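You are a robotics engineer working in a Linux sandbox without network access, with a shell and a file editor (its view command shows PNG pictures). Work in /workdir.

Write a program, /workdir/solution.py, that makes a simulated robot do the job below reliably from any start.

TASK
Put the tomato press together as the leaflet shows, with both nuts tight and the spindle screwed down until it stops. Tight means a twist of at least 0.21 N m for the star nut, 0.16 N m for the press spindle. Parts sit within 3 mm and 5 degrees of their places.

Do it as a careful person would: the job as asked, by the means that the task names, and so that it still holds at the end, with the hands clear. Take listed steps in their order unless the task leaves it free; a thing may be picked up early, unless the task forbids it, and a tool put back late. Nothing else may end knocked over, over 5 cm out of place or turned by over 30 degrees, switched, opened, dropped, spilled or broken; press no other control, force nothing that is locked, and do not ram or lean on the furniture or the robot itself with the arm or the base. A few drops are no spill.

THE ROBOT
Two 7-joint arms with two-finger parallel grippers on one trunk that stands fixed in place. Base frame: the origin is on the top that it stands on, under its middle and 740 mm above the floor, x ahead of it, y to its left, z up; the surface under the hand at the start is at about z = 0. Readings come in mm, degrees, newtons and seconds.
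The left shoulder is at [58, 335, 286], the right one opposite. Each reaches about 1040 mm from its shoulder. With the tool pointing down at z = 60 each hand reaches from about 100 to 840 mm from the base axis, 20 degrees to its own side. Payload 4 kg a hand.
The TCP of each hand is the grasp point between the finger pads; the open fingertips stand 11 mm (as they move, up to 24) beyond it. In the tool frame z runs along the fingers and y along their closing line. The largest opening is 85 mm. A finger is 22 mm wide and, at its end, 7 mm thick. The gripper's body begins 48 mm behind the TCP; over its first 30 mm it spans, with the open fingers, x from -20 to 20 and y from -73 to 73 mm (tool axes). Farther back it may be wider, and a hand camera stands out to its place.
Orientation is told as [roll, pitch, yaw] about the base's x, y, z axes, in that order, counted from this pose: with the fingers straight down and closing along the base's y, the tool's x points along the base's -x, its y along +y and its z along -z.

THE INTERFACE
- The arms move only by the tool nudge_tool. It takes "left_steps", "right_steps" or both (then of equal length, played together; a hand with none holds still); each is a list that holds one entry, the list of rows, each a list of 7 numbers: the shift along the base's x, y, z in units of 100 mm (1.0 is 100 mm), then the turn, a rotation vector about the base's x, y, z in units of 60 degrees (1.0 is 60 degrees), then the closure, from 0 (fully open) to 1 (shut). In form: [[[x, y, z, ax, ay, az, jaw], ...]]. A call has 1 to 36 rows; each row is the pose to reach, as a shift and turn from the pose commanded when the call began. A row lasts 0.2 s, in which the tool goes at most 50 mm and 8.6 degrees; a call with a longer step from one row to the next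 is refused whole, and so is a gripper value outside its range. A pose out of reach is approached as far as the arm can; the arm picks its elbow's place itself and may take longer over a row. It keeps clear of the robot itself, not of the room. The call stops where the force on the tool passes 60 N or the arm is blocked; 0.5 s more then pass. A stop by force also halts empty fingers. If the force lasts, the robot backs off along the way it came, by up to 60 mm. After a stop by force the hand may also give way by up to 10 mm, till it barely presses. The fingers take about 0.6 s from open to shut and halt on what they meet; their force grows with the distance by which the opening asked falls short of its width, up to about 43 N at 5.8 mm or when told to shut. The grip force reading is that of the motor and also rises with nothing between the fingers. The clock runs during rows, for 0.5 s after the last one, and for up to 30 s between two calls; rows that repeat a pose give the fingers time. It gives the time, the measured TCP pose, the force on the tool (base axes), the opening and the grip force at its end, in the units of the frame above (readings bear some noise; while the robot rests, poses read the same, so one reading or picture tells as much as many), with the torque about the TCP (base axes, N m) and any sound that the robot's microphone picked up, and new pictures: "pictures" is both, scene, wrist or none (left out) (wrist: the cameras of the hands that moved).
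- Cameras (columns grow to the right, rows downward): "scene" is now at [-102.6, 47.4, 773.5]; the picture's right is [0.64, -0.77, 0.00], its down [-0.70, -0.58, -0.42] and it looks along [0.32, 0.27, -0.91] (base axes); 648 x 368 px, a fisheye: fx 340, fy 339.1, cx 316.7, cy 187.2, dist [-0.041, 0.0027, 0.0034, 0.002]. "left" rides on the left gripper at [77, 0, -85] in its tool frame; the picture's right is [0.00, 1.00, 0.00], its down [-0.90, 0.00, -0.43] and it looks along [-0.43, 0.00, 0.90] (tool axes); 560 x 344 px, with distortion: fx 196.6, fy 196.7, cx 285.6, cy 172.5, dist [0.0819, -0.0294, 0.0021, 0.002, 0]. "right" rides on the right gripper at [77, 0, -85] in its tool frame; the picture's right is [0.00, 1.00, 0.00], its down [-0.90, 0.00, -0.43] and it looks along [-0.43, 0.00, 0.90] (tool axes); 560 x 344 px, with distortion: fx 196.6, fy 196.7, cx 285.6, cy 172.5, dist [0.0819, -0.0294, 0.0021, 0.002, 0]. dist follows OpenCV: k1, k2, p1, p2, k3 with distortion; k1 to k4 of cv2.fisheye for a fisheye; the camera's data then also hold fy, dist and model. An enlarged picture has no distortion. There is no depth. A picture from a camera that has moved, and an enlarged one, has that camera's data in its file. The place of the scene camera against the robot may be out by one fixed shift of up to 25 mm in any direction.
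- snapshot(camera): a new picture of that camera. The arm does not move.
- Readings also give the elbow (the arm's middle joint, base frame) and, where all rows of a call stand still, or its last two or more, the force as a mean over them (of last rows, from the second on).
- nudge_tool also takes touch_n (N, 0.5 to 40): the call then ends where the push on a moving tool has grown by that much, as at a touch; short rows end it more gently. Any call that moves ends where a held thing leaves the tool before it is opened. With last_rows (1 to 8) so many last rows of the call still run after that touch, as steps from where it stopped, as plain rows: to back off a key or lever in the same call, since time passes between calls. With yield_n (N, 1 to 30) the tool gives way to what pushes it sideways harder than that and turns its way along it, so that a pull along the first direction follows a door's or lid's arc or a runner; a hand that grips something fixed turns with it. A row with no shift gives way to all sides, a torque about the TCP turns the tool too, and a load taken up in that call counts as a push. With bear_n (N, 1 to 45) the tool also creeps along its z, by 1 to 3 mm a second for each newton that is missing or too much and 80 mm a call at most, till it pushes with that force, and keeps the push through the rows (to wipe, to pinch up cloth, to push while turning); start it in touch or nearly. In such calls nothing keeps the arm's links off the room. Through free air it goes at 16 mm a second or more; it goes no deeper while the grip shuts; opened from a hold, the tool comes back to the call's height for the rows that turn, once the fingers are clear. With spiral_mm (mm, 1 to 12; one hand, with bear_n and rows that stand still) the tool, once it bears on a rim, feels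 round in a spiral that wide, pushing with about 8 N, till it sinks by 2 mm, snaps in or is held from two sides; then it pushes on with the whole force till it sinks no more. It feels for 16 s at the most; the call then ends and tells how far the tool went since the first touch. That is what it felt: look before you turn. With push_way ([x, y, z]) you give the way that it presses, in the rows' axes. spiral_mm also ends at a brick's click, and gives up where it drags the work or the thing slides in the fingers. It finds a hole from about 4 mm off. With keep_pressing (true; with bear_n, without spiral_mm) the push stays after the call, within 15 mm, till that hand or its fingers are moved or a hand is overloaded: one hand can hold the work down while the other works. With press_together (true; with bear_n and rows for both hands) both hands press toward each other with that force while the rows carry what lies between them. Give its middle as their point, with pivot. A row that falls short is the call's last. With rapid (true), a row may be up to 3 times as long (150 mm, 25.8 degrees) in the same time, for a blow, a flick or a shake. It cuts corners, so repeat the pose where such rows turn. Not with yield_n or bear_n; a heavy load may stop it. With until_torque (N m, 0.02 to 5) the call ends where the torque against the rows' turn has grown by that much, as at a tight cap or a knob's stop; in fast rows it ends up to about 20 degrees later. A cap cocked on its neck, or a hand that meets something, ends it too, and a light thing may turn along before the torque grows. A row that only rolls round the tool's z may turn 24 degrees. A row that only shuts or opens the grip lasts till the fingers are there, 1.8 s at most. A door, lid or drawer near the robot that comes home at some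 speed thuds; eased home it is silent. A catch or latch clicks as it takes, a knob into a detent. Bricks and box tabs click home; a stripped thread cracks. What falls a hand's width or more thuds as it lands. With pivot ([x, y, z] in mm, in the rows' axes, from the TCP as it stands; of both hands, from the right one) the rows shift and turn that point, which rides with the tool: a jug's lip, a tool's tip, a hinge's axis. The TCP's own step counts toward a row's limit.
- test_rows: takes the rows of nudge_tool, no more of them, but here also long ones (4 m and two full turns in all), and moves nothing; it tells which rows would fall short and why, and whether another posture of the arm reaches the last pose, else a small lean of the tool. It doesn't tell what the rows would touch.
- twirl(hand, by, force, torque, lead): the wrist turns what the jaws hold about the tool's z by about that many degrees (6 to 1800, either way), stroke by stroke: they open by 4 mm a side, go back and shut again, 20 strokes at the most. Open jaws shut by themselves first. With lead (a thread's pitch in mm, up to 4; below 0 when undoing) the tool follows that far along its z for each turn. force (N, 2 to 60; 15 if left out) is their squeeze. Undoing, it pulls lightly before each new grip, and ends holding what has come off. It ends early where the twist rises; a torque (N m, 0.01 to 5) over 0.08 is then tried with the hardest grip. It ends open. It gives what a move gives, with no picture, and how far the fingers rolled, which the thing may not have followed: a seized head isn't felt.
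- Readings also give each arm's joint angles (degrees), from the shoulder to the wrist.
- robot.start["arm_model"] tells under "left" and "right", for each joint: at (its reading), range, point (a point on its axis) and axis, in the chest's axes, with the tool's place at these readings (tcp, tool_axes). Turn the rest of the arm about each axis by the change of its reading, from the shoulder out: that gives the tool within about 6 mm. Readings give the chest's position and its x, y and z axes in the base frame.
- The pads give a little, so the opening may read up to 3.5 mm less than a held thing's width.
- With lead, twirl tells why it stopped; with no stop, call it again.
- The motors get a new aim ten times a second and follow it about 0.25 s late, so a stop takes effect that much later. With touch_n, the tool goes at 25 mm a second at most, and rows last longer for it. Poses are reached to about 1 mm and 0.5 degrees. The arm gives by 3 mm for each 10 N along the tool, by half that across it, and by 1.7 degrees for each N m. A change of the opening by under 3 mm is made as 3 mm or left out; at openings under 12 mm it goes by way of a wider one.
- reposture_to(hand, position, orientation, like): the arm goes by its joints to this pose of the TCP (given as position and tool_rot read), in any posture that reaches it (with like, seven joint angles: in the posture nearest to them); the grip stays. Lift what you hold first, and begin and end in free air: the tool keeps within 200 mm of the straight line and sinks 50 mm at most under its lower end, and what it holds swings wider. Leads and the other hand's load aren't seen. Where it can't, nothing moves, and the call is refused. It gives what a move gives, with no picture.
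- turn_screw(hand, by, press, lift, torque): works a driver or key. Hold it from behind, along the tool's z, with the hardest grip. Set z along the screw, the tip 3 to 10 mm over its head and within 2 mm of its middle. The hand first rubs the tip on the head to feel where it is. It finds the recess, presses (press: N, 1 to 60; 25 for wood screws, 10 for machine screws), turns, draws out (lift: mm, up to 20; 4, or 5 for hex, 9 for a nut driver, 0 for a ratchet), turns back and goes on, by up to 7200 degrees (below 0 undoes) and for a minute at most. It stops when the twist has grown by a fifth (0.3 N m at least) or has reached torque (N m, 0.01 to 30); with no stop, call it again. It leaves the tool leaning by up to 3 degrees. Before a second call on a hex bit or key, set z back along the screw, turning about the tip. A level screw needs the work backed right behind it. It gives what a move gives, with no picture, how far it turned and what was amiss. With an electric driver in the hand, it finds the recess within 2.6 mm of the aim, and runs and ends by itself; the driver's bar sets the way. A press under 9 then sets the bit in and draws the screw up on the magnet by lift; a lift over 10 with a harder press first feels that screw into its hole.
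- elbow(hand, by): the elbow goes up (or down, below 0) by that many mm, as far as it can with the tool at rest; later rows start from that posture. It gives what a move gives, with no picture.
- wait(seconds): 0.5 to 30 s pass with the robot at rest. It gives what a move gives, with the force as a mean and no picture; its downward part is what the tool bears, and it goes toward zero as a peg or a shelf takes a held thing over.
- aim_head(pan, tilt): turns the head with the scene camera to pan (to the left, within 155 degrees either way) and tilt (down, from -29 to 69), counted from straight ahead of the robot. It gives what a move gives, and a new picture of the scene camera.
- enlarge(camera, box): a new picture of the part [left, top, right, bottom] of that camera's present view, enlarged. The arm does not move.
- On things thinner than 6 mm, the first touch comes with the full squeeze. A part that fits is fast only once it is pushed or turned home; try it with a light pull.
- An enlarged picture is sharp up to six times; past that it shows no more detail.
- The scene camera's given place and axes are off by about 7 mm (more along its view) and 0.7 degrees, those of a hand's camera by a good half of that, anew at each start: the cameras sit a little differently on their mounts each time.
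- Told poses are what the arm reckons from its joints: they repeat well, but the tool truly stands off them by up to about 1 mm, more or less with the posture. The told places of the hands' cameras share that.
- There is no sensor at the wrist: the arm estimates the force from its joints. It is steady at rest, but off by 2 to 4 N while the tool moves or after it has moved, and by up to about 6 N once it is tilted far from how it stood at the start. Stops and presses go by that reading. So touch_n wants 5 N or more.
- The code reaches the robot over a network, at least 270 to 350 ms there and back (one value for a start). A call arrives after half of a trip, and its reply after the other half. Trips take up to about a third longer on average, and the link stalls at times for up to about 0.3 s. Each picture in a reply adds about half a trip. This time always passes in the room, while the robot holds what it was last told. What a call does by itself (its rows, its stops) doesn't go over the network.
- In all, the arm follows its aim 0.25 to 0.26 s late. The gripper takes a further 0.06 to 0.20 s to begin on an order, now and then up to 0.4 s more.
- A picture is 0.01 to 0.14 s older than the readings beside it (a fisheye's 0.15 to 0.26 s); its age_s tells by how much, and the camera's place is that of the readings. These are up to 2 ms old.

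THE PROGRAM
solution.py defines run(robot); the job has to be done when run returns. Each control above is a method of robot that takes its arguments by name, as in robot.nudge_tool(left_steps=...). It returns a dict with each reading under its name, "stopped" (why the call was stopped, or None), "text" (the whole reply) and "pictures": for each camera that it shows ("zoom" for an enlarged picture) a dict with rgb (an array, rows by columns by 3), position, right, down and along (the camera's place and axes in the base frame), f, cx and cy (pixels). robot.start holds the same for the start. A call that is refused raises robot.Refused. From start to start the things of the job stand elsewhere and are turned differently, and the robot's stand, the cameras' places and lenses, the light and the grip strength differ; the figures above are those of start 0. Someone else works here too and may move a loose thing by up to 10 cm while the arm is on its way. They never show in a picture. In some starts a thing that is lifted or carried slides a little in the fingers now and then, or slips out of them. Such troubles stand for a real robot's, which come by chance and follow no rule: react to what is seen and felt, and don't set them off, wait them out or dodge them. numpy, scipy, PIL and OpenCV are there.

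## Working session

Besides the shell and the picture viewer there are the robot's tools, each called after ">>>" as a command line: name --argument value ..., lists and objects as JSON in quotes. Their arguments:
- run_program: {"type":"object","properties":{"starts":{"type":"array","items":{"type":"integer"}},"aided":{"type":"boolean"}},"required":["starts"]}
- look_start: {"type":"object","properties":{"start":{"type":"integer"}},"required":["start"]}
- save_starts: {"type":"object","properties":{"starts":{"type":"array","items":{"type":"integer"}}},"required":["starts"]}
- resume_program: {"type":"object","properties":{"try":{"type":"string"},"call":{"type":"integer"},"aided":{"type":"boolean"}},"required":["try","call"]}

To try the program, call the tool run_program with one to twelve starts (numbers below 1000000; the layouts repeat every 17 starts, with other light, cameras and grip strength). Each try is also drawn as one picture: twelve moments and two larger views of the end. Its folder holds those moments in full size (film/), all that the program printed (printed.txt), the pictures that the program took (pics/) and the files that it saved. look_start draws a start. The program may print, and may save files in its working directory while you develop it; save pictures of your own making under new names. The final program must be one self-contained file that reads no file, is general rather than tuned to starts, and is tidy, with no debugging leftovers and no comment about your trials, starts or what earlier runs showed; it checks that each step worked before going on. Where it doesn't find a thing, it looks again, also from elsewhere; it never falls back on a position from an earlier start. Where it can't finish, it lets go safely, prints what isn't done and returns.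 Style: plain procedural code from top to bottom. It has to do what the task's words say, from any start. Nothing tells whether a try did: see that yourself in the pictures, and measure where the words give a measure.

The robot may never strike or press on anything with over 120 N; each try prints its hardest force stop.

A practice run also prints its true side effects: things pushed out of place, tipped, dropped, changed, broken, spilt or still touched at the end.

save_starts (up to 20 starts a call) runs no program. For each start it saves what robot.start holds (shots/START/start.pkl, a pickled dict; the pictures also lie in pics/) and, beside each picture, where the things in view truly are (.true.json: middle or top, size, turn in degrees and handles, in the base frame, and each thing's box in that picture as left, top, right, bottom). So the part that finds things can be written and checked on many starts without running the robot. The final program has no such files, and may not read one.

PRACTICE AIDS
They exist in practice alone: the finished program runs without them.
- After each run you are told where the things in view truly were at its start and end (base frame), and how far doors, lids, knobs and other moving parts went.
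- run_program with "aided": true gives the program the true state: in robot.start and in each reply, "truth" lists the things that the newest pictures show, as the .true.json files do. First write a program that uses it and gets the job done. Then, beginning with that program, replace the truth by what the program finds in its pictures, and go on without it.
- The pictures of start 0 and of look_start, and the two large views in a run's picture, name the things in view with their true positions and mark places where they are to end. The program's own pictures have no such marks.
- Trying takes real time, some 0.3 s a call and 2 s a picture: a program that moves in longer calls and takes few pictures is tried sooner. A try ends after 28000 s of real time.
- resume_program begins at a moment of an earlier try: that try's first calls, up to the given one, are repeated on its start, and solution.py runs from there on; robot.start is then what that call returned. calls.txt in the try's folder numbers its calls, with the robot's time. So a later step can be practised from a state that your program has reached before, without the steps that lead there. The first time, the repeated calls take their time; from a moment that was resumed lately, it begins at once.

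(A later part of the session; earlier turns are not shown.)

```bash
cd /workdir; cat src/k_job.py src/g_look.py; cat x4.py x5.py devrun.py build.py
```

```text
# ---------------------------------------------------------------- the job

LOOKOUT_HEIGHT = 430.0
# for each hand, the lookouts round its arm's foot: bearing, distance and the fingers' lean
LOOKOUTS = dict(right=[(-5, 380, -20), (35, 380, -10), (72, 380, -5)],
                left=[(88, 430, -25), (70, 260, 0), (48, 430, -25), (8, 380, -15), (-35, 360, -5), (-62, 300, 5)])
PARKED = dict(right=(-30, 270), left=(60, 330))
JOB = [('plate', 0), ('block', 0)] + [('stave', n) for n in range(10)] + [('hoop', 0), ('yoke', 0), ('nut', 0), ('nut', 1), ('spindle', 0)]


def lookout(hand, bearing, reach, tilt=0):
    return from_polar(hand, [[bearing, reach, LOOKOUT_HEIGHT, 0, tilt, 0]])[0]


def park(hand):
    travel(hand, lookout(hand, *PARKED[hand]))
    note_rest(hand)


def use(hand):
    """Get the other arm out of this one's way."""
    if S['active'] != hand:
        park(S['active'])
        S['active'] = hand


def survey():
    """Views of the whole table from both hands."""
    views = []
    for hand in ('right', 'left'):
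        aim_jaws(hand, 0)
        for spot in LOOKOUTS[hand]:
            if travel(hand, lookout(hand, *spot)):
                views.append(look(hand))
        if hand == 'right':
            park(hand)
    return views


def begin(robot):
    """Learn where the cameras sit, raise the hands, and find the room and all that is on the table."""
    S.update(robot=robot, read=robot.start, arm=robot.start['arm_model'], chest=np.array(robot.start['chest position']),
             held=dict(left=None, right=None), jaw=dict(left=0.0, right=0.0), rods=dict(left=[], right=[]), active='left',
             seated=[], dropped=[], fallen=set(), shunned=[], table={}, spout=np.zeros(3), clutter=np.full((MAP_SIZE, MAP_SIZE), 99, np.float32))
    S['things'] = [dict(kind='trunk', pose=np.eye(4))] + [dict(kind='column', arm=hand, pose=shift(*arm_foot(hand))) for hand in SIDE]
    S['camera'] = {hand: inv(tool_pose(hand)) @ camera_pose(robot.start['pictures'][hand]) for hand in SIDE}
    for hand in SIDE:
        S['camera'][hand] = true_camera(hand, robot.enlarge(camera=hand, box=[135, 150, 435, 334])['pictures']['zoom'])[0]
        aim_jaws(hand, 0)
        polar = to_polar(hand, tool_pose(hand))
        play(hand, line(tool_pose(hand), from_polar(hand, [[polar[0], min(polar[1], 400), LOOKOUT_HEIGHT, *polar[3:]]])[0]))
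    views = survey()
    learn_table_tone(views)
    for view in views:
        sort_colours(view)
    S['things'].append(find_room(views))
    S['things'] += find_leaflets(views)
    notice(views)
    map_clutter(views)


def has_new(kind, before):
    return any(all(thing is not old for old in before) for thing in loose(kind))


def go_to_see(hand, place, roll=0, height=230):
    """Take the empty hand to where its camera looks down on this place. Returns whether it got there."""
    bearing, reach = to_polar(hand, shift(*place) @ DOWN)[:2]
    out = np.clip(reach, 290, 720 - height / 2)
    tool = from_polar(hand, [[bearing, out, height, 0, np.clip((out - reach) / 3, -35, 25), roll]])[0]
    aim_jaws(hand, 0)
    return postures(hand, tool[None])[1][0] < 99 and travel(hand, tool)


def fell_into_place(hand, kind, place, seat):
    """Whether a part that fell at this place has ended on its seat."""
    if kind in THREADS or not things('base') or np.linalg.norm(apply(inv(press_pose() @ seat), place[None])[0, :2]) > 70:
        return False
    if not go_to_see(hand, (press_pose() @ seat)[:3, 3]) or not locate_press(hand, seat):
        return False
    thing = dict(kind=kind, pose=press_pose() @ seat)
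    for other in loose(kind):
        if np.linalg.norm(middle_of(other) - middle_of(thing)) < 60:
            forget(other)
    _, support, astray = inspect(hand, thing)
    if support > 0.72 and not astray:
        note_seated(thing, seat)
    return 'seat' in thing


def borne_out_again(hand, thing):
    """Whether a view from another side bears out what seemed to be a fallen part."""
    first, before = unit(thing.pop('seen_from') - middle_of(thing)), dict(thing)
    for roll in (110, -110, 0):
        if go_to_see(hand, middle_of(thing), roll, middle_of(thing)[2] + 200):
            view = look(hand, box_round(thing, 70))
            sort_colours(view)
            if unit(view['eye'] - middle_of(thing)) @ first < 0.97 and settle(thing, [view], 6) and thing['support'] > 0.52:
                return True
            thing.update(before)
    log('   ghost', thing['kind'], middle_of(thing))  #dev
    return False


def confirm_fallen(hand):
    for thing in loose(*TOPPLED):
        if 'seen_from' in thing and not borne_out_again(hand, thing):
            forget(thing)


def hunt(hand, kind, place):
    """Look for a part that fell near this place, from several sides."""
    before = loose(kind)
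    for roll, height, margin in ((0, 230, 130), (110, 230, 130), (-110, 230, 200), (0, 330, 330)):
        if go_to_see(hand, place, roll, height):
            notice([look(hand, place * [1, 1, 0] + grid([-margin, margin], [-margin, margin], [0, 60]))], fallen=kind)
            confirm_fallen(hand)
            if has_new(kind, before) or not lacking(kind):
                return


def search(kind, fallen):
    """Look over the table again, in more detail, till another thing of this kind shows; it may have fallen over."""
    before = loose(kind)
    for thing in before:
        thing.update(blur=9.0, doubted=True)
    for hand in SIDE:
        for spot in sorted(LOOKOUTS[hand], key=lambda spot: distance(lookout(hand, *spot), tool_pose(hand))):
            use(hand)
            aim_jaws(hand, 0)
            if travel(hand, lookout(hand, *spot)):
                whole = look(hand)
                quarters = [look(hand, ground(whole, corner + grid([0, 230], [0, 135]))) for corner in grid([70, 260], [10, 110])]
                notice([whole] + quarters)
                for view in quarters if fallen and not has_new(kind, before) else []:
                    notice([view], fallen=kind)
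                confirm_fallen(hand)
                if has_new(kind, before):
                    return


def better_hand(thing, task):
    """The hand to try first: the right one for what the trunk shields from the left, the mounting one for what is ready for it."""
    x, y, _ = middle_of(thing)
    return 'right' if x < 90 and y < 0 and not thing.get('placed') else task['fitter'] if right_way_up(thing) else 'left'


def choose(kind, task):
    """The plan for the handiest thing of this kind: first one that has fallen, then one that stands, then the nearest."""
    order = sorted(loose(kind), key=lambda thing: (not thing.get('fallen'), not right_way_up(thing),
                                                   np.linalg.norm(middle_of(thing)[:2] - arm_foot('left')) - 10 * middle_of(thing)[2]))
    choices = [(better_hand(thing, task), thing) for thing in order]
    choices += [(OTHER_HAND[hand], thing) for hand, thing in choices]
    plans = (planner(hand, thing, task) for planner in (plan_move, plan_clearing, plan_drag) for hand, thing in choices)
    return next(filter(None, plans), None)


def carry_out(plan):
    """Make the planned move with a part. Returns whether that has mounted it."""
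    use(plan['hand'])
    plan = approach(plan)
    if plan and plan['aim'] == DRAGGING:
        drag(plan)
    elif plan and pick(plan):
        if not plan['aim'] and mount(plan):
            return True
        set_down(plan)
    return False


def bring_within_reach(lengths):
    """Slide the press a little if a post stands where no hand could turn its nut."""
    for _ in range(3):
        S['shunned'] = []
        plan = things('base') and nut_costs().max() > 99 and plan_shift(nut_costs().argmax(), lengths)
        if not plan:
            return
        use(plan['hand'])
        shift_press(plan)


def do_step(kind, place):
    """Bring a part of this kind to its place in the press. Returns whether it sits there."""
    if kind in ('plate', 'yoke'):
        bring_within_reach([44] if kind == 'plate' else [44, 80, 120])
    seats, setbacks = seats_for(kind, place), 0
    S['shunned'] = []
    for _ in range(30):
        while S['dropped']:
            hand, dropped, where = S['dropped'].pop()
            if dropped == kind and fell_into_place(hand, kind, where, seats[0]):
                return True
            hunt(hand, dropped, where)
        confirm_fallen(S['active'])
        task = make_task(kind, seats) if things('base') else None
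        log(' task', task and task['fitter'], task and task['cost'])  #dev
        plan = task and task['cost'] < 99 and choose(kind, task)
        if plan:
            if carry_out(plan):
                return True
            continue
        setbacks += 1
        if setbacks > (4 if loose(kind) else 2):
            break
        S['shunned'] = []
        if not task:
            search('base', False)
        elif task['cost'] < 99:
            search(kind, setbacks > 1 or kind in S['fallen'])
        else:
            hunt(S['active'], kind, (press_pose() @ seats[0])[:3, 3])
    return False


def run(robot):
    begin(robot)
    for done, (kind, place) in enumerate(JOB):
        log('STEP', kind, place)  #dev
        if not do_step(kind, place):
            print('Not done, so not in the press:', ', '.join(kind for kind, _ in JOB[done:]))
            break
    park(S['active'])
    for thing in S['seated']:
        if thing['slack']:
            print('Not done: the %s is on its thread, but not surely tight.' % thing['kind'])


# ---------------------------------------------------------------- looking

def camera_pose(picture):
    pose = shift(*picture['position'])
    pose[:3, :3] = np.array([picture['right'], picture['down'], picture['along']]).T
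    return pose


def make_view(hand, tool, picture, opening):
    """A picture with its camera's place; 'open' marks the pixels that the hand leaves free."""
    camera = tool @ S['camera'][hand]
    view = dict(eye=camera[:3, 3], axes=camera[:3, :3], f=picture['f'], centre=np.array([picture['cx'], picture['cy']]) - 0.5,
                tone=tones(picture['rgb']), tool=tool, hand=hand)
    view['rgb'] = picture['rgb']  #dev
    view['open'] = np.pad(np.ones(np.array(picture['rgb'].shape[:2]) - 4, np.uint8), 2)
    if opening is not None:
        view['open'] &= ~covered(view, [(hand_solids(opening, 15)[:7] + [cuboid(0, 38, -24, 24, -100, -66)], tool)], 2)
    return view


def look(hand, points=None):
    """A view from the hand's camera, enlarged so far that it still holds these points."""
    lens = S['robot'].start['pictures'][hand]
    size = np.array(lens['rgb'].shape[1::-1])
    low, high = np.zeros(2), size
    if points is not None:
        local = apply(inv(tool_pose(hand) @ S['camera'][hand]), points)
        pixels = (1.03 * lens['f'] * local[:, :2] / np.maximum(local[:, 2:], 1) + [lens['cx'], lens['cy']]).clip(0, size)
        half = size / 2 * np.clip(((np.ptp(pixels, axis=0) + 8) / size).max(), 1 / 6, 1)
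        middle = ((pixels.min(0) + pixels.max(0)) / 2).clip(half, size - half)
        low, high = middle - half, middle + half
    reply = S['robot'].enlarge(camera=hand, box=np.round(np.r_[low, high]).astype(int).tolist())
    for thing in filter(None, S['held'].values()):
        thing['pose'] = tool_pose(thing['hand']) @ thing['grip']
    keep(hand, reply)  #dev
    return make_view(hand, tool_pose(hand), reply['pictures']['zoom'], gap(hand))


def true_camera(hand, picture):
    """Where the camera sits on the tool, from a picture of the open fingers."""
    view, marks = make_view(hand, tool_pose(hand), picture, None), finger_marks()
    shifts = grid(*[span(-14, 14, 0.9)] * 3)
    best = shifts[edge_scores(marks, view['tool'], shifts @ view['tool'][:3, :3].T, view, 3, 200)[0].argmax()]
    seen, support = fit(marks, view['tool'] @ shift(*best), [view], [2, 2, 2, 0.15, 0.15, 0.15], reaches=(1, 0.7, 0.5, 0.4))
    return inv(seen) @ view['tool'] @ S['camera'][hand], support
class Late(BaseException): pass
_command=command
def command(name,**k):
    if S['read']['t']>LIMIT: raise Late()
    return _command(name,**k)
LIMIT=2500
def run(robot):
    import traceback
    try:
        begin(robot)
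        for kind,place in JOB:
            log('STEP',kind,place,'cpu',round(time.process_time()))
            try: ok=do_step(kind,place)
            except Exception: log(traceback.format_exc()); ok=False
            if not ok:
                print('FAIL',kind,place); log('FAIL',kind,place)
                if S['held']['left'] or S['held']['right'] or kind=='yoke': break
        park(S['active'])
    except Late: print('late')
class Late(BaseException): pass
_command=command
def command(name,**k):
    if S['read']['t']>LIMIT: raise Late()
    return _command(name,**k)
LIMIT=1100
DROP={}
_carry_over=carry_over
def drop_it(hand):
    log('  TEST DROP',S['held'][hand]['kind'],tool_pose(hand)[:3,3]); set_jaws(hand,85); set_jaws(hand,0); still_held(hand)
def carry_over(hand,pose,height):
    kind=S['held'][hand]['kind']
    if DROP.get(kind)=='table':
        del DROP[kind]
        up=way_up(hand,tool_pose(hand),joints(hand),110)
        if up:
            play(hand,straight(tool_pose(hand),up[0])); play(hand,line(tool_pose(hand),tool_pose(hand)@turn(Y,12)))
        drop_it(hand); return False
    ok=_carry_over(hand,pose,height)
    if ok and DROP.get(kind)=='press' and distance(pose,press_pose())<200 and height>128 or ok and kind=='plate' and DROP.get(kind)=='press':
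        S['nd']=S.get('nd',0)+1
        play(hand,line(tool_pose(hand),shift(*[(0,0,0),(25,15,0),(0,0,0),(-20,30,0),(50,-40,0),(-40,-10,0)][S['nd']%6])@tool_pose(hand)))
        del DROP[kind]; drop_it(hand); return False
    return ok
def run(robot):
    import traceback
    L=layout(robot); c=[x['centre'][:2] for x in robot.start['truth'] if x['name']=='press base'][0] if 0 else 0
    mode=MODES(robot)
    try:
        begin(robot)
        for kind,place in JOB:
            if kind in ('stave','hoop') and mode!='staves': continue
            if mode=='staves' and (kind,place)==('stave',5) or (kind,place)==('nut',1): break
            if mode=='table' and place==0: DROP[kind]='table'
            if mode=='staves' and (kind,place) in (('stave',1),('stave',2),('stave',3),('stave',4),('plate',0)): DROP[kind]='press'
            log('STEP',kind,place,'cpu',round(time.process_time()))
            try: ok=do_step(kind,place)
            except Exception: log(traceback.format_exc()); ok=False
            if not ok:
                print('FAIL',kind,place); log('FAIL',kind,place)
                if S['held']['left'] or S['held']['right'] or kind=='yoke': break
        park(S['active'])
    except Late: print('late')
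def MODES(robot):
    return {9:'table',12:'table',1:'table',14:'staves'}.get(layout(robot),'plain')
import pickle,time,sys
NAMES={'basket stave':'stave','basket hoop':'hoop','press base':'base','press yoke':'yoke','pressing plate':'plate','star nut':'nut','thrust block':'block'}
def log(*a):
    open('log.txt','a').write('%.0f '%S['read']['t']+' '.join(str(np.round(x,1)) if isinstance(x,(float,np.ndarray,np.floating)) else str(x) for x in a).replace('\n',' | ')+'\n')
def truths():
    t=S.get('truth') or []
    return t['things'] if isinstance(t,dict) else t
def check(thing):
    c=[t for t in truths() if NAMES.get(t['name'])==thing['kind']]
    if not c: return ''
    t=min(c,key=lambda t:np.linalg.norm(np.array(t['centre'])-middle_of(thing)))
    return 'TRUE-est %s yaw %s tilt %s z %s'%(np.round(np.array(t['centre'])-middle_of(thing),1),t['yaw'],t['tilt'],t['foot_top_z'])
def keep(hand,reply):
    S['truth']=reply.get('truth'); picture=reply['pictures']['zoom']
    p=dict(picture,hand=hand,gap=gap(hand),tool=tool_pose(hand),tag=sys._getframe(2).f_code.co_name,t=S['read']['t'],camera=S['camera'][hand],keys=[k for k in reply],q={h:joints(h) for h in SIDE},
           things=[{k:v for k,v in t.items() if k!='bounds'} for t in S['things']],truth=truths(),table=S['table'])
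    p['rgb']=cv2.imencode('.png',p['rgb'])[1]
    S['npic']=S.get('npic',-1)+1; log('    pic',S['npic'],p['tag'])
    pickle.dump(p,open('views%02d.pkl'%(S['npic']//70),'ab'))
BASES={0: [209.0, 643.0], 1: [393.0, 300.0], 2: [322.0, 300.0], 3: [393.0, 229.0], 4: [252.0, 229.0], 5: [266.0, 540.0], 6: [274.0, 492.0], 7: [393.0, 300.0], 8: [266.0, 490.0], 9: [266.0, 590.0], 10: [193.0, 593.0], 11: [266.0, 490.0], 12: [266.0, 590.0], 13: [100.0, 606.0], 14: [266.0, 590.0], 15: [322.0, 300.0], 16: [393.0, 300.0]}
def layout(robot):
    t=robot.start['truth']; t=t['things'] if isinstance(t,dict) else t
    c=[x['centre'][:2] for x in t if x['name']=='press base'][0]
    return min(BASES,key=lambda s:np.linalg.norm(np.array(BASES[s])-c))
"""build.py [FILE]: src/*.py (+ devrun.py + FILE) -> solution.py;  build.py final: strip dev lines"""
import sys,glob,re
a=sys.argv[1] if len(sys.argv)>1 else None
s=''.join(open(f).read() for f in sorted(glob.glob('/workdir/src/*.py')))
if a=='final': s=''.join(l for l in s.splitlines(True) if not l.rstrip().endswith('#dev'))
else: s+='\n'+open('/workdir/devrun.py').read()+(open(a).read() if a else '')
compile(s,'solution.py','exec'); open('/workdir/solution.py','w').write(s); print(len(s.splitlines()),'lines')
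```

```bash
cd /workdir; cat src/i_plan.py
```

```text
# ---------------------------------------------------------------- choosing grips and places

# a grip may mount a thing, stand it up, only carry it, or only press on it to drag it
FINAL, TURNING, CARRYING, DRAGGING = 1, 2, 3, 4
APPROACH = 40.0
TWIRL_ROLL = 85.0


def grips_at(point, up, closing, leans, width, rank, cost=0.0):
    """Grips from the side 'up' whose pads reach down to the point, leaning about the closing line."""
    found = []
    for side, a in grid([1, -1], leans):
        along = turn(closing, a)[:3, :3] @ -up
        pose = shift(*(point + up * (8 * np.cos(np.radians(a)) + 11 * abs(np.sin(np.radians(a)))) - along * (fingertip(width) - 8)))
        pose[:3, :3] = np.c_[np.cross(side * closing, along), side * closing, along]
        found.append(dict(pose=pose, hold=pose, width=width, rank=rank, cost=cost + (a / 50) ** 2))
    return found


def stave_grips():
    grips = []
    for end, face in grid([1, -1], [1, -1]):
        for place, cost in ((34, 0.0), (18, 0.3)):
            for up, closing, depth, width in ((Y, X, -3.8, 32), (X, Y, -9, 10)):
                point = depth * face * up + end * place * Z
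                toward = np.cross(face * up, end * Z) @ closing
                grips += grips_at(point, face * up, closing, toward * np.array([33, 44, 55]), width, TURNING, cost - 0.5)
                grips += grips_at(point, face * up, closing, toward * np.array([-30, -15, 0, 18]), width, CARRYING, 0.5 - cost)
    for end in (1, -1):
        for place, closing, width in ((0, Z, 36), (0, X, 2), (25, Z, 2), (-25, Z, 2), (25, X, 2), (-25, X, 2)):
            grips += grips_at(np.array([0, 6 * end, place]), end * Y, closing, [0, 25, -25, 45, -45], width, DRAGGING, abs(place) / 25 - width / 60)
        grips += grips_at(28 * end * Z, end * Z, Y, [0, 15, -15], 10, FINAL)
        grips += grips_at(28 * end * Z, end * Z, Y, [35, -35], 10, CARRYING)
        grips += grips_at(28 * end * Z, end * Z, X, [0, 20, -20, 40, -40], 32, CARRYING)
    return grips


def yoke_grips():
    """A skew grip rolls the yoke flat against the pads, so it then holds it like the level one."""
    grips = []
    for side in (1, -1):
        grips += grips_at(np.array([30 * side, 0, 38]), Z, Y, [0, 15, -15], 22.6, FINAL)
        grips += grips_at(np.array([115 * side, 0, 1.2]), Z, X, [56, -56, 63, -63], 70, TURNING)
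        for x in (30, 62):
            level = grips_at(np.array([x * side, 0, 38]), Z, Y, [0, 20, -20, 40, -40], 22.6, CARRYING, x / 30)
            grips += level + [dict(grip, pose=shift(0, 0, 48) @ turn(X, a) @ shift(0, 0, -48) @ grip['pose'], width=26, cost=grip['cost'] + abs(a) / 6)
                              for grip in level for a in (12, -12, 21, -21)]
    return grips


def round_grips(kind, closing):
    """The grips on a round part with this closing line."""
    if kind == 'hoop':
        return [grip for side in (1, -1) for leans, rank in (([0], FINAL), ([25, -25], CARRYING))
                for grip in grips_at(64.7 * side * closing + 4 * Z, Z, closing, leans, 19.5, rank)]
    # how deep the pads reach, from the top (1) or from the bottom (-1), with which leans, and the width there
    table = dict(plate=[(24, 1, [0, 20], 32, FINAL), (24, 1, [40], 32, CARRYING), (24, 1, [65, 75], 32, TURNING)],
                 block=[(16, 1, [0, 20], 40, FINAL), (10, 1, [40, 52], 40, TURNING), (35, -1, [40, 52, 75], 40, CARRYING)],
                 nut=[(10, 1, [0], 29, FINAL), (6, 1, [15], 29, CARRYING), (3, 1, [30, 45], 29, TURNING), (21, -1, [45, 75], 29, CARRYING)],
                 spindle=[(56, 1, [0], 53, FINAL), (72, -1, [50, 60], 53, TURNING)])
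    return [grip for height, side, leans, width, rank in table[kind]
            for grip in grips_at(height * Z, side * Z, closing, sorted({*leans, *np.negative(leans)}), width, rank)]


@functools.cache
def grips_on(kind):
    """All grips on a kind of part. A grip's pose is that of the tool in the part's frame as it closes, its hold that afterward."""
    if kind in ('stave', 'yoke'):
        return stave_grips() if kind == 'stave' else yoke_grips()
    grips = [grip for closing in ring(1.0, 0, 24)[:12] for grip in round_grips(kind, closing)]
    if kind == 'spindle':
        up = turn(X, -LYING)[:3, 2]
        level = (grips_at(64.4 * Z - 8 * up, up, X, [-40, -20, 0, 20, 40], 53, CARRYING)
                 + grips_at(33 * Z - 9 * up, up, X, [-40, -20, 0, 20, 40], 12, CARRYING, 1))
        grips += [dict(grip, pose=turn(Z, a) @ grip['pose'], hold=turn(Z, a) @ grip['pose'], cost=grip['cost'] + abs(a) / 25)
                  for grip in level for a in (0, 24, -24)]
    return grips


def hand_costs(hand, tools, opening, skip):
    """What it costs to bring the hand to each of these poses along its fingers; 999 where it can't be."""
    costs = np.full(len(tools), 999.0)
    index = np.flatnonzero((tools[:, 2, 2] < -0.25) & (apply(tools, grid([-11, 11], [-opening / 2, opening / 2], [fingertip(opening)]))[..., 2].min(1) > -1.5))
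    room = np.full(len(index), 30.0)
    for back in (0, APPROACH):
        if len(index):
            room = np.minimum(room, hand_room(hand, tools[index] @ shift(0, 0, -back), opening, skip) - back / 10)
            index, room = index[room > 0.5], room[room > 0.5]
    if len(index):
        poses = np.vstack([tools[index], shift(0, 0, APPROACH) @ tools[index], tools[index] @ shift(0, 0, -APPROACH)])
        reach = postures(hand, poses)[1].reshape(3, -1).max(0)
        costs[index] = reach + 2 * np.maximum(0, 1 - room / 14) ** 2
    failures = sum(np.exp(-(distance(tools, tool) / 70) ** 2 - (angle(tools, tool) / 35) ** 2) for tool in S['shunned'])
    return np.where(failures > 1.9, 999, costs + 3 * failures)


def usable_grips(hand, thing, pose, rank):
    """The grips of this rank that the hand can take on the thing at this pose, the cheapest first."""
    spin = turn(Z, heading(pose[2, :3]) - 90 if thing['kind'] in ROUND and lean(pose) > 10 else 0)
    grips = [dict(grip, pose=spin @ grip['pose'], hold=spin @ grip['hold']) for grip in grips_on(thing['kind']) if grip['rank'] == rank]
    skews = [abs(pose[2, :3] @ grip['pose'][:3, 1]) for grip in grips]
    found = []
    for spare, most in [(0, 0.42)] if rank == DRAGGING else [(11, 0.42), (6, 0.8 if pose is thing['pose'] and thing.get('fallen') else 0.42)]:
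        for width in {grip['width'] for grip, skew in zip(grips, skews) if skew < most}:
            some = [grip for grip, skew in zip(grips, skews) if skew < most and grip['width'] == width]
            costs = hand_costs(hand, pose @ np.array([grip['pose'] for grip in some]), width + spare, [thing])
            found += [dict(grip, opening=width + spare, cost=grip['cost'] + cost) for grip, cost in zip(some, costs) if cost < 99]
        if found:
            break
    return sorted(found, key=lambda grip: grip['cost'])


def way_out(hand, thing, grip):
    """Shifts that free a gripped thing: straight up, or first out from under what is above it. None if there are none."""
    pose = thing['pose']
    ways = ring(1.0, 0, 8, heading(pose[:3, 2]))[[0, 4, 2, 6, 1, 3, 5, 7]]
    tight = min(load_room(hand, thing, pose[None])[0], 0) - 1.0
    for slide in [np.zeros(3), *(25 * ways), *(50 * ways[:2]), *(80 * ways[:2])]:
        corners = [slide + 1.5 * Z, slide + APPROACH * Z]
        steps = [corners[0] * part for part in span(0, 1, 0.2)] + [corners[0] + z * Z for z in span(0, APPROACH, 6)]
        poses = np.array([shift(*step) @ pose for step in steps])
        if (load_room(hand, thing, poses).min() > tight and hand_room(hand, poses @ grip['pose'], grip['width'], [thing]).min() > 0
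                and postures(hand, poses[-1:] @ grip['pose'])[1][0] < 99):
            return corners if slide.any() else corners[1:]
    return None


def roll_costs(hand, start, tools):
    """A price on long ways and long turns of the wrist."""
    first, lasts = to_polar(hand, start), to_polar(hand, tools)
    return np.abs(lasts[:, 5] - first[5]) / 400 + distance(start, tools) / 700


def wound_back(hand, kind, place, roll=TWIRL_ROLL):
    """The tool plumb over this place, low around a threaded part, and rolled so that it has room to screw it in."""
    bearing, reach = to_polar(hand, shift(*place) @ DOWN)[:2]
    width = grips_on(kind)[0]['width']
    return from_polar(hand, [[bearing, reach, THREADS[kind]['tips'] + fingertip(width), 0, 0, roll]])[0]


def seat_costs(hand, kind, hold, width, seats, skip):
    """What it costs the hand to set a part, so held, on each of these seats in the press."""
    tools = press_pose() @ seats @ hold
    costs = hand_costs(hand, tools, width + 6, skip)
    if kind in THREADS:
        strokes = np.array([wound_back(hand, kind, (press_pose() @ seats[0])[:3, 3], roll) for roll in (TWIRL_ROLL, -TWIRL_ROLL)])
        costs += postures(hand, strokes)[1].max() + np.abs(to_polar(hand, tools)[:, 5] - TWIRL_ROLL) / 100
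    return costs


def best_seat(hand, thing, grip, start, seats):
    """Of the seats in the press, the cheapest for a thing held by this grip, and its cost."""
    costs = seat_costs(hand, thing['kind'], grip['hold'], grip['width'], seats, [thing]) + roll_costs(hand, start, press_pose() @ seats @ grip['hold'])
    return seats[costs.argmin()], costs.min()


def make_task(kind, seats):
    """What a step's plans work toward: the seats, the hand that is to mount the part, and what each of its holds costs there."""
    holds = {hold_key(grip): grip for grip in grips_on(kind) if grip['rank'] == FINAL}
    tasks = []
    for hand, extra in (('left', 0), ('right', 4)):
        costs = {key: seat_costs(hand, kind, grip['hold'], grip['width'], seats, loose(kind)).min() for key, grip in holds.items()}
        tasks.append(dict(seats=seats, fitter=hand, costs=costs, cost=extra + min(costs[key] + holds[key]['cost'] for key in holds)))
        if tasks[0]['cost'] < 4:
            break
    return min(tasks, key=lambda task: task['cost'])


def hold_key(grip):
    """What a grip has in common with those that differ only by a turn about the part's own axis."""
    return tuple(np.round(grip['hold'][2], 1))


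def free_spots(hand, thing):
    """Bare places on the table near this arm and well away from the trunk, and the room around each."""
    spots = np.vstack([ring(r, 0, int(r / 5.5)) for r in span(230, 680, 35)])
    spots = np.r_[arm_foot(hand), 0] + spots[SIDE[hand] * heading(spots) > -85]
    spots = spots[on_table(spots, 70) & (np.linalg.norm(spots, axis=1) > 280) & (SIDE[hand] * spots[:, 1] > -130)]
    room = np.min([room_at(spots + z * Z, [thing], 110) for z in (4, 45, 100)], 0)
    return spots, np.minimum(room, clutter_room(spots))


def next_cost(thing, pose, rank, task):
    """What it would cost the mounting hand to go on from this pose of a thing with a grip of this rank."""
    grips = usable_grips(task['fitter'], thing, pose, rank)
    return min((grip['cost'] + (task['costs'][hold_key(grip)] if rank == FINAL and task['costs'] else 0) for grip in grips), default=999)


def best_spot(hand, thing, grip, start, rank, task):
    """A free place to set a thing down so that the mounting hand then has a grip of this rank: the pose and its cost."""
    kind, radius, hold = thing['kind'], SHAPES[thing['kind']]['radius'], grip['hold']
    side = dict(spindle=LYING, yoke=86, plate=129).get(kind, 90)
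    tilts = [side, -side] if rank == TURNING or kind == 'spindle' else [0, 180] if kind == 'stave' else [0]
    axis = unit(hold[:3, 1] * [1, 1, 0]) if kind in ROUND else np.eye(3)[np.abs(hold[:3, 1]).argmax()]
    rests = np.array([resting(kind, turn(Z, yaw) @ turn(axis, tilt)) for yaw, tilt in grid(span(0, 340, 20), tilts)])
    rests = rests[((rests @ hold)[:, 2, 2] < -0.25)]
    spots, room = free_spots(task['fitter'], thing)
    spots, room = spots[room > min(radius, 45)], room[room > min(radius, 45)]
    if not len(rests) or not len(spots):
        return None, 999
    poses = np.tile(rests, (len(spots), 1, 1))
    poses[:, :3, 3] += np.repeat(spots, len(rests), 0)
    costs = roll_costs(hand, start, poses @ hold) + distance(poses, press_pose()) / 700 + np.repeat(1 - room / 110, len(rests)) * 2
    # an arm has the most freedom at middling distances, with its fingers leaning outward farther out and inward nearer
    polar = to_polar(hand, poses @ hold)
    costs += (polar[:, 5] / 170) ** 4 + ((polar[:, 1] - 450 + 4 * polar[:, 4]) / 250) ** 2
    costs += ((np.linalg.norm(poses[:, :2, 3] - arm_foot(task['fitter']), axis=1) - 430) / 250) ** 2
    costs += 1.5 * np.maximum(0, (220 - from_edges(poses[:, :3, 3])) / 100) ** 2
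    costs += 1.5 * (from_rod(press_pose()[:3, 3], start[:3, 3] * [1, 1, 0], poses[:, :3, 3] * [1, 1, 0]) < 120)
    order, found = costs.argsort()[:1500], []
    for batch in np.array_split(order, max(1, len(order) // 100)):
        corners = apply(poses[batch], SHAPES[kind]['corners'])
        batch = batch[on_table(corners, 25).all(1) & (clutter_room(corners).min(1) > 12) & (load_room(hand, thing, poses[batch]) > 12)]
        total = costs[batch] + hand_costs(hand, poses[batch] @ hold, grip['opening'], [thing])
        found += [(total[n] + next_cost(thing, poses[batch[n]], rank, task), batch[n]) for n in total.argsort()[:4] if total[n] < 99]
        if sum(cost < 99 for cost, _ in found) > 2:
            break
    cost, best = min(found, default=(999, 0))
    return (poses[best] if cost < 99 else None), cost


def right_way_up(thing):
    """Whether a part lies so that one grip may take it and mount it."""
    if thing['kind'] == 'stave':
        return lean(thing['pose']) < 45
    return tilt_of(thing['pose']) < (110 if thing['kind'] == 'spindle' else 30)


def plan_move(hand, thing, task):
    """How to take a thing a step toward the task's seats, or with none just elsewhere.

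    The plan has a grip and an aim: the rank of grip that the thing is set down for, or None if it is mounted.
    """
    aims = [(FINAL, TURNING), (TURNING, TURNING), (TURNING, CARRYING), (FINAL, CARRYING)]
    if right_way_up(thing):
        aims = [(None, FINAL)] * (hand == task['fitter'] and bool(task['costs'])) + [(FINAL, FINAL), (FINAL, CARRYING), (FINAL, TURNING)]
    for aim, rank in aims:
        plans = []
        grips = [grip for grip in usable_grips(hand, thing, thing['pose'], rank) if aim or task['costs'][hold_key(grip)] < 99]
        for grip in grips[:12 if aim else None]:
            if plans and (len(plans) >= (1 if aim else 4) or grip['cost'] > plans[0]['cost']):
                break
            shifts, tool = way_out(hand, thing, grip), thing['pose'] @ grip['pose']
            if shifts is not None:
                cost = (best_spot(hand, thing, grip, tool, aim, task) if aim else best_seat(hand, thing, grip, tool, task['seats']))[1]
                cost += grip['cost'] + roll_costs(hand, tool_pose(hand), tool[None])[0] + 0.5 * len(shifts)
                plans += [dict(hand=hand, thing=thing, grip=grip, aim=aim, task=task, cost=cost)] * int(cost < 99)
        if plans:
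            return min(plans, key=lambda plan: plan['cost'])
    return None


def plan_drag(hand, thing, task):
    """How to drag a lying stave to where the fingers have room beside it."""
    pose = thing['pose']
    grips = usable_grips(hand, thing, pose, DRAGGING)[:6]
    if not grips:
        return None
    slides = np.vstack([ring(length, 0, 16) for length in (20, 40, 70, 110)])
    paths = np.array([[shift(*part * slide) @ pose for part in span(0, 1, 1 / 12)] for slide in slides])
    room = load_room(hand, thing, paths.reshape(-1, 4, 4)).reshape(len(slides), -1)
    farther = np.linalg.norm(paths[:, -1, :2, 3] - arm_foot(hand), axis=1) - np.linalg.norm(pose[:2, 3] - arm_foot(hand))
    costs = farther / 50 + np.linalg.norm(slides, axis=1) / 60 - room[:, -1] / 10
    free = np.flatnonzero((room.min(1) > min(room[0, 0], 3) - 1) & on_table(paths[:, -1, :3, 3], 45))
    plans = []
    for n in sorted(free, key=lambda n: costs[n]):
        grip = next((grip for grip in grips if hand_costs(hand, paths[n, ::3] @ grip['pose'], grip['opening'], [thing]).max() < 99), None)
        if grip:
            then = usable_grips(hand, thing, paths[n, -1], TURNING) or usable_grips(hand, thing, paths[n, -1], CARRYING)
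            cost = costs[n] + grip['cost'] + (then[0]['cost'] + (then[0]['rank'] == CARRYING) if then else 9)
            plans.append(dict(hand=hand, thing=thing, grip=grip, aim=DRAGGING, task=task, slide=slides[n], cost=cost))
    return min(plans, key=lambda plan: plan['cost'], default=None)


def plan_clearing(hand, thing, task):
    """How to take away another part that keeps the hand from this one."""
    for other in neighbours(thing):
        if other['kind'] in TOPPLED and other['kind'] != thing['kind'] and 'seat' not in other:
            forget(other)
            helps = plan_move(hand, thing, task)
            S['things'].append(other)
            plan = helps and plan_move(hand, other, dict(task, fitter='left', costs=None))
            if plan:
                return plan
    return None


def nut_costs():
    return np.array([make_task('nut', seats_for('nut', place))['cost'] for place in (0, 1)])


def plan_shift(place, lengths):
    """How to slide the press, by this one of its posts, the shortest way to where a hand can turn both nuts."""
    base = things('base')[0]
    pose, press, plans = base['pose'], [base] + S['seated'], []
    post = seats_for('nut', place)[0, :3, 3] * [1, 1, 0] + 62 * Z
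    grips = [grip for closing in ring(1.0, 0, 12)[:6] for grip in grips_at(post, Z, closing, [0, 15, -15, 30, -30], 18, DRAGGING)]
    holds = np.array([grip['pose'] for grip in grips])
    reach = {hand: hand_costs(hand, pose @ holds, 40, []) + [grip['cost'] - SIDE[hand] for grip in grips] for hand in SIDE}
    for length in lengths:
        for slide in ring(length, 0, 16):
            path = np.array([shift(*part * slide) @ pose for part in (0.25, 0.5, 0.75, 1)])
            points = apply(path, thing_points('base'))
            if on_table(points, 10).all() and min(room_at(points, press).min(), clutter_room(points).min()) > 4:
                move_press(path[-1])
                cost = nut_costs().sum()
                for hand in SIDE if cost < 99 else ():
                    costs = reach[hand] + np.max([hand_costs(hand, step @ holds, 40, press) for step in path[1::2]], 0)
                    plans += [dict(hand=hand, grip=grips[costs.argmin()], slide=slide, cost=8 * cost + costs.min())] * int(costs.min() < 99)
                move_press(pose)
        if plans:
            return min(plans, key=lambda plan: plan['cost'])
    return None
```

```bash
cd /workdir; cat src/c_see.py; cat t76.py t70.py t77.py t47.py
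```

```text
# ---------------------------------------------------------------- pictures

def project(view, points):
    """Pixels and depths of points."""
    local = (points - view['eye']) @ view['axes']
    depth = np.maximum(local[..., 2], 1.0)
    return local[..., :2] * (view['f'] / depth)[..., None] + view['centre'], depth


def lookup(image, pixels):
    """The image's values at these pixels; zero outside of it."""
    flat = pixels.reshape(-1, 2).astype(np.float32)
    padded = np.zeros((len(flat) // 4096 + 1, 4096, 2), np.float32)
    padded.reshape(-1, 2)[:len(flat)] = flat
    values = cv2.remap(image, padded if len(flat) >= 4096 else padded[:, :len(flat) + 1], None, cv2.INTER_LINEAR)
    return values.reshape((-1,) + image.shape[2:])[:len(flat)].reshape(pixels.shape[:-1] + image.shape[2:])


def in_sight(view, points):
    """Which points lie within the picture and clear of the hand."""
    return lookup(view['open'], project(view, points)[0]) > 0


def tones(rgb):
    """Brightness, redness and yellowness, as logarithms, so that exposure and colour cast only shift them."""
    r, g, b = np.moveaxis(np.log(rgb.astype(np.float32) + 8), 2, 0)
    return np.dstack([(r + g + b) / 3, r - g, g - b])


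def ground(view, pixels, z=0.0):
    """Where the rays through these pixels come down to the height z."""
    rays = np.c_[(pixels - view['centre']) / view['f'], np.ones(len(pixels))] @ view['axes'].T
    return view['eye'] + rays * np.minimum((view['eye'][2] - z) / np.maximum(-rays[:, 2:], 1e-3), 3000)


def covered(view, blocks, grow=0):
    """The pixels that these blocks, each a list of solids with a pose, cover."""
    mask = np.zeros(view['tone'].shape[:2], np.uint8)
    for solids, pose in blocks:
        for solid in solids:
            corners = apply(pose, np.vstack([solid['low'], solid['high']]))
            depth = (corners - view['eye']) @ view['axes'][:, 2] - 8
            if depth.max() < 0:
                continue
            a, b = (v.ravel() for v in np.meshgrid(np.flatnonzero(depth >= 0), np.flatnonzero(depth < 0)))
            cuts = corners[a] + (depth[a] / (depth[a] - depth[b]))[:, None] * (corners[b] - corners[a])
            pixels = project(view, np.vstack([corners[depth >= 0], cuts]))[0]
            frame = oblong(-1, mask.shape[1], -1, mask.shape[0], 0)[:, :2].astype(np.float32)
            area, outline = cv2.intersectConvexConvex(cv2.convexHull(pixels.astype(np.float32)), frame)
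            if area > 0:
                cv2.fillConvexPoly(mask, cv2.convexHull(np.round(outline * 4).astype(np.int32)), 1, shift=2)
    return cv2.dilate(mask, np.ones((2 * grow + 1,) * 2, np.uint8)) > 0


def grain(view, point):
    """The size of a pixel at this point."""
    return float(project(view, point)[1]) / view['f']


def faces_shown(shape, pose, view):
    """For each edge sample of a shape, whether the first and the second face at it are turned to the camera."""
    rays = apply(inv(pose), view['eye'][None])[0] - shape['points']
    return [(rays * shape[k]).sum(1) > 0 for k in ('first', 'second')]


def shown_edges(shape, pose, view, others=(), samples=700):
    """The edge samples of a shape that face this view and that neither it nor the others hide."""
    first, second = faces_shown(shape, pose, view)
    points = apply(pose, shape['points'])
    index = np.flatnonzero(np.where(shape['outline_only'], first != second, first | second))
    index = index[np.linspace(0, len(index) - 1, min(samples, len(index))).astype(int)]
    for solids, place in [(shape['solids'], pose)] * (len(shape['solids']) > 1) + list(others):
        index = index[~hidden(solids, place, view['eye'], points[index])]
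    return index


def find_edges(view, points, along, reach):
    """For edge samples: the pixel, its normal, how far off along it the picture has an edge, and how clear that is."""
    pixels, depth = project(view, points)
    step = project(view, points + along)[0] - pixels
    tangent = unit(step)
    normal = tangent[:, ::-1] * [1, -1]
    size = int(np.clip(np.ceil(reach * view['f'] / np.median(depth)), 2, 30))
    offsets = np.arange(-size - 2, size + 3)
    strip = (pixels[:, None, None] + offsets[:, None, None] * normal[:, None, None]
             + np.array([-2.0, 0, 2])[:, None] * tangent[:, None, None])
    profile = lookup(view['tone'], strip.clip(0, np.array(view['tone'].shape[1::-1]) - 1)).mean(2)
    slope = np.linalg.norm(profile[:, 2:] - profile[:, :-2], axis=2)
    before, here, after = slope[:, :-2], slope[:, 1:-1], slope[:, 2:]
    clear = here / (here + 0.12) * ((here >= before) & (here >= after))
    best = (clear * np.exp(-0.8 * (offsets[2:-2] / size) ** 2)).argmax(1)
    a, b, c, clear = (v[np.arange(len(points)), best] for v in (before, here, after, clear))
    off = best - size + ((a - c) / np.minimum(2 * (a - 2 * b + c), -1e-6)).clip(-0.5, 0.5)
    clear = clear * (b > 0.045) * (np.linalg.norm(step, axis=1) * depth / view['f'] > 0.25)
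    return pixels, normal, off, clear, depth


def fit(shape, pose, views, slack, others=(), reaches=(4, 3, 2, 1.2, 0.8), frame=np.eye(4)):
    """Move a shape till its edges lie on those in the views.

    slack says how far it may go along and about the three axes of a frame that rides with it (mm, degrees).
    Its outline may swell a little besides, so that a thin thing's width doesn't decide how far off it is.
    Returns the pose and the share of its shown edges that the pictures bear out.
    """
    slack = np.r_[np.array(slack, float) * np.repeat([1, np.pi / 180], 3) + 1e-6, 0.3]
    total, support = np.zeros(7), 0.0
    for reach in reaches:
        rows, misses, weights, scales = [], [], [], []
        for view in views:
            index = shown_edges(shape, pose, view, others)
            index = index[in_sight(view, apply(pose, shape['points'][index]))]
            if len(index) < 4:
                continue
            local = shape['points'][index]
            pixels, normal, off, clear, depth = find_edges(view, apply(pose, local), shape['along'][index] @ pose[:3, :3].T, reach)
            sideways = np.c_[normal, -((pixels - view['centre']) * normal).sum(1) / view['f']] @ view['axes'].T @ (pose @ frame)[:3, :3]
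            outward = (sideways * ((shape['first'] + shape['second'])[index] @ frame[:3, :3])).sum(1)
            swell = np.sign(outward) * np.not_equal(*faces_shown(shape, pose, view))[index]
            rows.append(np.c_[sideways, np.cross(apply(inv(frame), local), sideways), swell])
            misses.append(off * depth / view['f'])
            weights.append(clear)
            scales.append(np.maximum(reach / 3, 0.5 * depth / view['f']))
        if not rows:
            return pose, 0.0
        rows, misses, weights, scales = (np.concatenate(v) for v in (rows, misses, weights, scales))
        step = np.zeros(7)
        for n in range(6):
            w = weights / (1 + ((misses - rows @ step) / (scales * (2 if n < 2 else 1))) ** 2) ** 2 / (2 * scales) ** 2
            step = np.linalg.solve((rows.T * w) @ rows + np.diag(slack ** -2), (rows.T * w) @ misses - total / slack ** 2)
        pose, total = pose @ frame @ twist(step[:6]) @ inv(frame), total + np.r_[step[:6], 0]
        support = np.mean((weights > 0.3) & (np.abs(misses - rows @ step) < np.maximum(min(0.7, reach), 2 * scales)))
    return pose, support



def edge_maps(view, slop):
    """For each of eight directions, how clear an edge that runs that way is within slop pixels."""
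    if slop not in view:
        tone = cv2.GaussianBlur(view['tone'], (0, 0), 0.6)
        gx, gy = (cv2.Sobel(tone, cv2.CV_32F, a, 1 - a, scale=0.25) for a in (1, 0))
        across = np.arctan2(2 * (gx * gy).sum(2), (gx * gx - gy * gy).sum(2)) / 2
        slope = np.sqrt((gx * gx + gy * gy).sum(2))
        clear = slope / (slope + 0.12) * (slope > 0.04) * view.get('fresh', 1)
        rows, columns = np.indices(slope.shape, np.float32)
        for side in (1, -1):
            clear *= slope >= cv2.remap(slope, columns + side * np.cos(across), rows + side * np.sin(across), cv2.INTER_LINEAR)
        maps = []
        for k in range(8):
            spread = best = (255 * clear * np.maximum(-np.cos(2 * across - k * np.pi / 4), 0) ** 3).astype(np.uint8)
            for n in range(1, slop + 1):
                spread = cv2.dilate(spread, cv2.getStructuringElement(cv2.MORPH_CROSS if n % 2 else cv2.MORPH_RECT, (3, 3)))
                best = np.maximum(best, cv2.convertScaleAbs(spread, alpha=1 - 0.6 * (n / (slop + 0.5)) ** 2))
            maps.append(best)
        view[slop] = np.array(maps)
    return view[slop]


def pixel_table(view, points, shifts):
    """Rows and columns of the points, moved by each of the shifts."""
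    local = ((points - view['eye']) @ view['axes']).astype(np.float32) + (shifts @ view['axes']).astype(np.float32)[:, None]
    scale = np.float32(view['f']) / np.maximum(local[..., 2], 1)
    return tuple((local[..., k] * scale + np.float32(view['centre'][k] + 0.5)).clip(0, size - 1).astype(np.int32)
                 for k, size in zip((1, 0), view['tone'].shape))


def edge_scores(shape, pose, shifts, view, slop, samples=64):
    """How well the view's edges bear out the shape at this pose, moved by each of the shifts, and how much of it shows."""
    index = shown_edges(shape, pose, view, samples=2 * samples)
    if len(index) < 4:
        return np.zeros(len(shifts)), np.zeros(len(shifts))
    index = index[np.linspace(0, len(index) - 1, min(samples, len(index))).astype(int)]
    points = apply(pose, shape['points'][index])
    way = project(view, points + shape['along'][index] @ pose[:3, :3].T)[0] - project(view, points)[0]
    rows, columns = pixel_table(view, points, shifts)
    shown = view['open'][rows, columns]
    clear = edge_maps(view, int(np.clip(round(slop), 1, 12)))[np.round(heading(way) / 22.5).astype(int) % 8, rows, columns]
    return (clear * shown).sum(1) / (255 * np.maximum(shown.sum(1), 1)), shown.mean(1)


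def facing_spots(shape, pose, view):
    """The places and colours of those spots on a shape that face the camera."""
    eye = apply(inv(pose), view['eye'][None])[0]
    facing = (unit(eye - shape['spots']) * shape['spot_normals']).sum(1) > 0.2
    shaded = (shape['spot_colours'] == WOOD) & (shape['spot_normals'] @ pose[2, :3] < 0.5)
    return apply(pose, shape['spots'][facing]), (shape['spot_colours'] | np.uint8(BROWN) * shaded)[facing]


def colour_scores(shape, pose, shifts, view):
    """The share of the shape's spots that have their colour in the view, for each of the shifts."""
    points, colours = facing_spots(shape, pose, view)
    rows, columns = pixel_table(view, points, shifts)
    shown = view['open'][rows, columns]
    return (((view['colour'][rows, columns] & colours) > 0) * shown).sum(1) / np.maximum(shown.sum(1), 1)
from dev import *
setup(0); S['things']=[]
for kind in TOPPLED:
    for tilt in sorted({*TOPPLED[kind],*range(0,181,30)}):
        pose=resting(kind,turn(X,tilt)); out=[]
        for off in (0,20,45):
            worst=(9,0)
            for az in range(0,360,45):
                eye=(turn(Z,az)@turn(Y,off))[:3,2]*280; v=dict(eye=eye)
                pts,col=facing_spots(SHAPES[kind],pose,v)
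                sh=~hidden(SHAPES[kind]['solids'],pose,eye,pts+1.5*unit(eye-pts)) if len(pts) else np.zeros(1)
                worst=min(worst,(round(sh.mean(),2),int(sh.sum())))
            out.append(worst)
        if min(o[0] for o in out)<.45 or min(o[1] for o in out)<5: print(kind,tilt,[(float(a),b) for a,b in out])
from t47 import *
import dev
dev.log=lambda *a:None; dev.check=lambda t:''
p=restore('019_start63',1731.9); v=view_of(p); sort_colours(v)
for th in loose('spindle'): forget(th)
discover_fallen('spindle',[v]); th=loose('spindle')[0]; print(middle_of(th),tilt_of(th['pose']))
task=make_task('spindle',seats_for('spindle',0))
for h in SIDE:
    for r in (FINAL,TURNING,CARRYING): 
        g=usable_grips(h,th,th['pose'],r); print(h,r,len(g),[round(x['cost'],1) for x in g[:4]])
pl=choose('spindle',task)
print(pl and (pl['hand'],pl['aim'],pl['cost'],pl['grip']['width'],lean(th['pose']@pl['grip']['pose'])))
# in the open
for x,y in ((300,300),(120,240),(60,250),(60,410),(135,330),(450,600)):
    th['pose'][:2,3]=x,y
    pl=choose('spindle',task)
    print(x,y,pl and (pl['hand'],pl['aim'],round(pl['cost'],1),pl['grip']['width'],round(lean(th['pose']@pl['grip']['pose']))))
from t47 import *
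import dev
# t77.py run kind pic...: discover_fallen on single pictures
def mlog(*a):
    if 'fallen' in a[0]: print('   ',*[np.round(x,1) if isinstance(x,(float,np.ndarray)) else x for x in a],end='')
dev.log=mlog; dev.check=lambda t:''
run,kind=sys.argv[1:3]; R=records(run); ims=[]
for i in map(int,sys.argv[3:]):
    restore(run,R[i]['t']); p=R[i]; S.update(things=p['things'],seated=[t for t in p['things'] if 'seat' in t]); v=view_of(p); sort_colours(v)
    if kind!='stave':
        for th in loose(kind): forget(th)
    for th in loose(*os.environ.get('FORGET','').split()): forget(th)
    before=list(S['things']); t0=time.time(); discover_fallen(kind,[v]); print(' |',i,p['tag'],'cpu',round(time.time()-t0,1))
    ims.append(overlay(v,[(SHAPES[t['kind']],t['pose']) for t in S['things'][len(before):]],1.2))
sheet(ims,2)
from dev import *
def restore(run,t):
    R=records(run); p=[p for p in R if p['t']<=t][-1]; setup(int(run.split('start')[1]))
    S.update(things=p['things'],table=p['table'],seated=[t for t in p['things'] if 'seat' in t],shunned=[],rods=dict(left=[],right=[]),active='left',spout=np.zeros(3),clutter=np.full((MAP_SIZE,MAP_SIZE),99,np.float32))
    for h in SIDE:
        S['read'][h+'_joint angles']=p['q'][h]; T=forward(h,p['q'][h][None])[0][0]
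        S['read'][h+'_position']=T[:3,3]; S['read'][h+'_tool_rot']=Rotation.from_matrix(T[:3,:3]@DOWN[:3,:3]).as_euler('xyz',degrees=True)
        S['held'][h]=next((t for t in p['things'] if t.get('hand')==h),None)
    S['read'][p['hand']+'_finger_gap']=p['gap']; S['jaw']=dict(left=1-p['gap']/85,right=1.0); S['read'][OTHER_HAND[p['hand']]+'_finger_gap']=0
    note_rest(OTHER_HAND[p['hand']]); S['camera'][p['hand']]=p['camera']
    return p
if __name__=='__main__':
    restore('013_start21',1195)
    th=[t for t in loose('stave') if lean(t['pose'])<10][0]
    for pl in (7,8,9):
      for g in usable_grips('left',th,th['pose'],FINAL)[:3]:
        tools=press_pose()@seats_for('stave',pl)@g['pose']; tools=tools[tools[:,2,2]<0]
        print(pl,'lean',lean(g['pose']).round(),to_polar('left',tools)[:,[1,3,4,5]].round().tolist(),'room',hand_room('left',tools,16,[th]),hand_room('left',tools@shift(0,0,-40),16,[th]),postures('left',tools)[1],postures('left',shift(0,0,40)@tools)[1])
```

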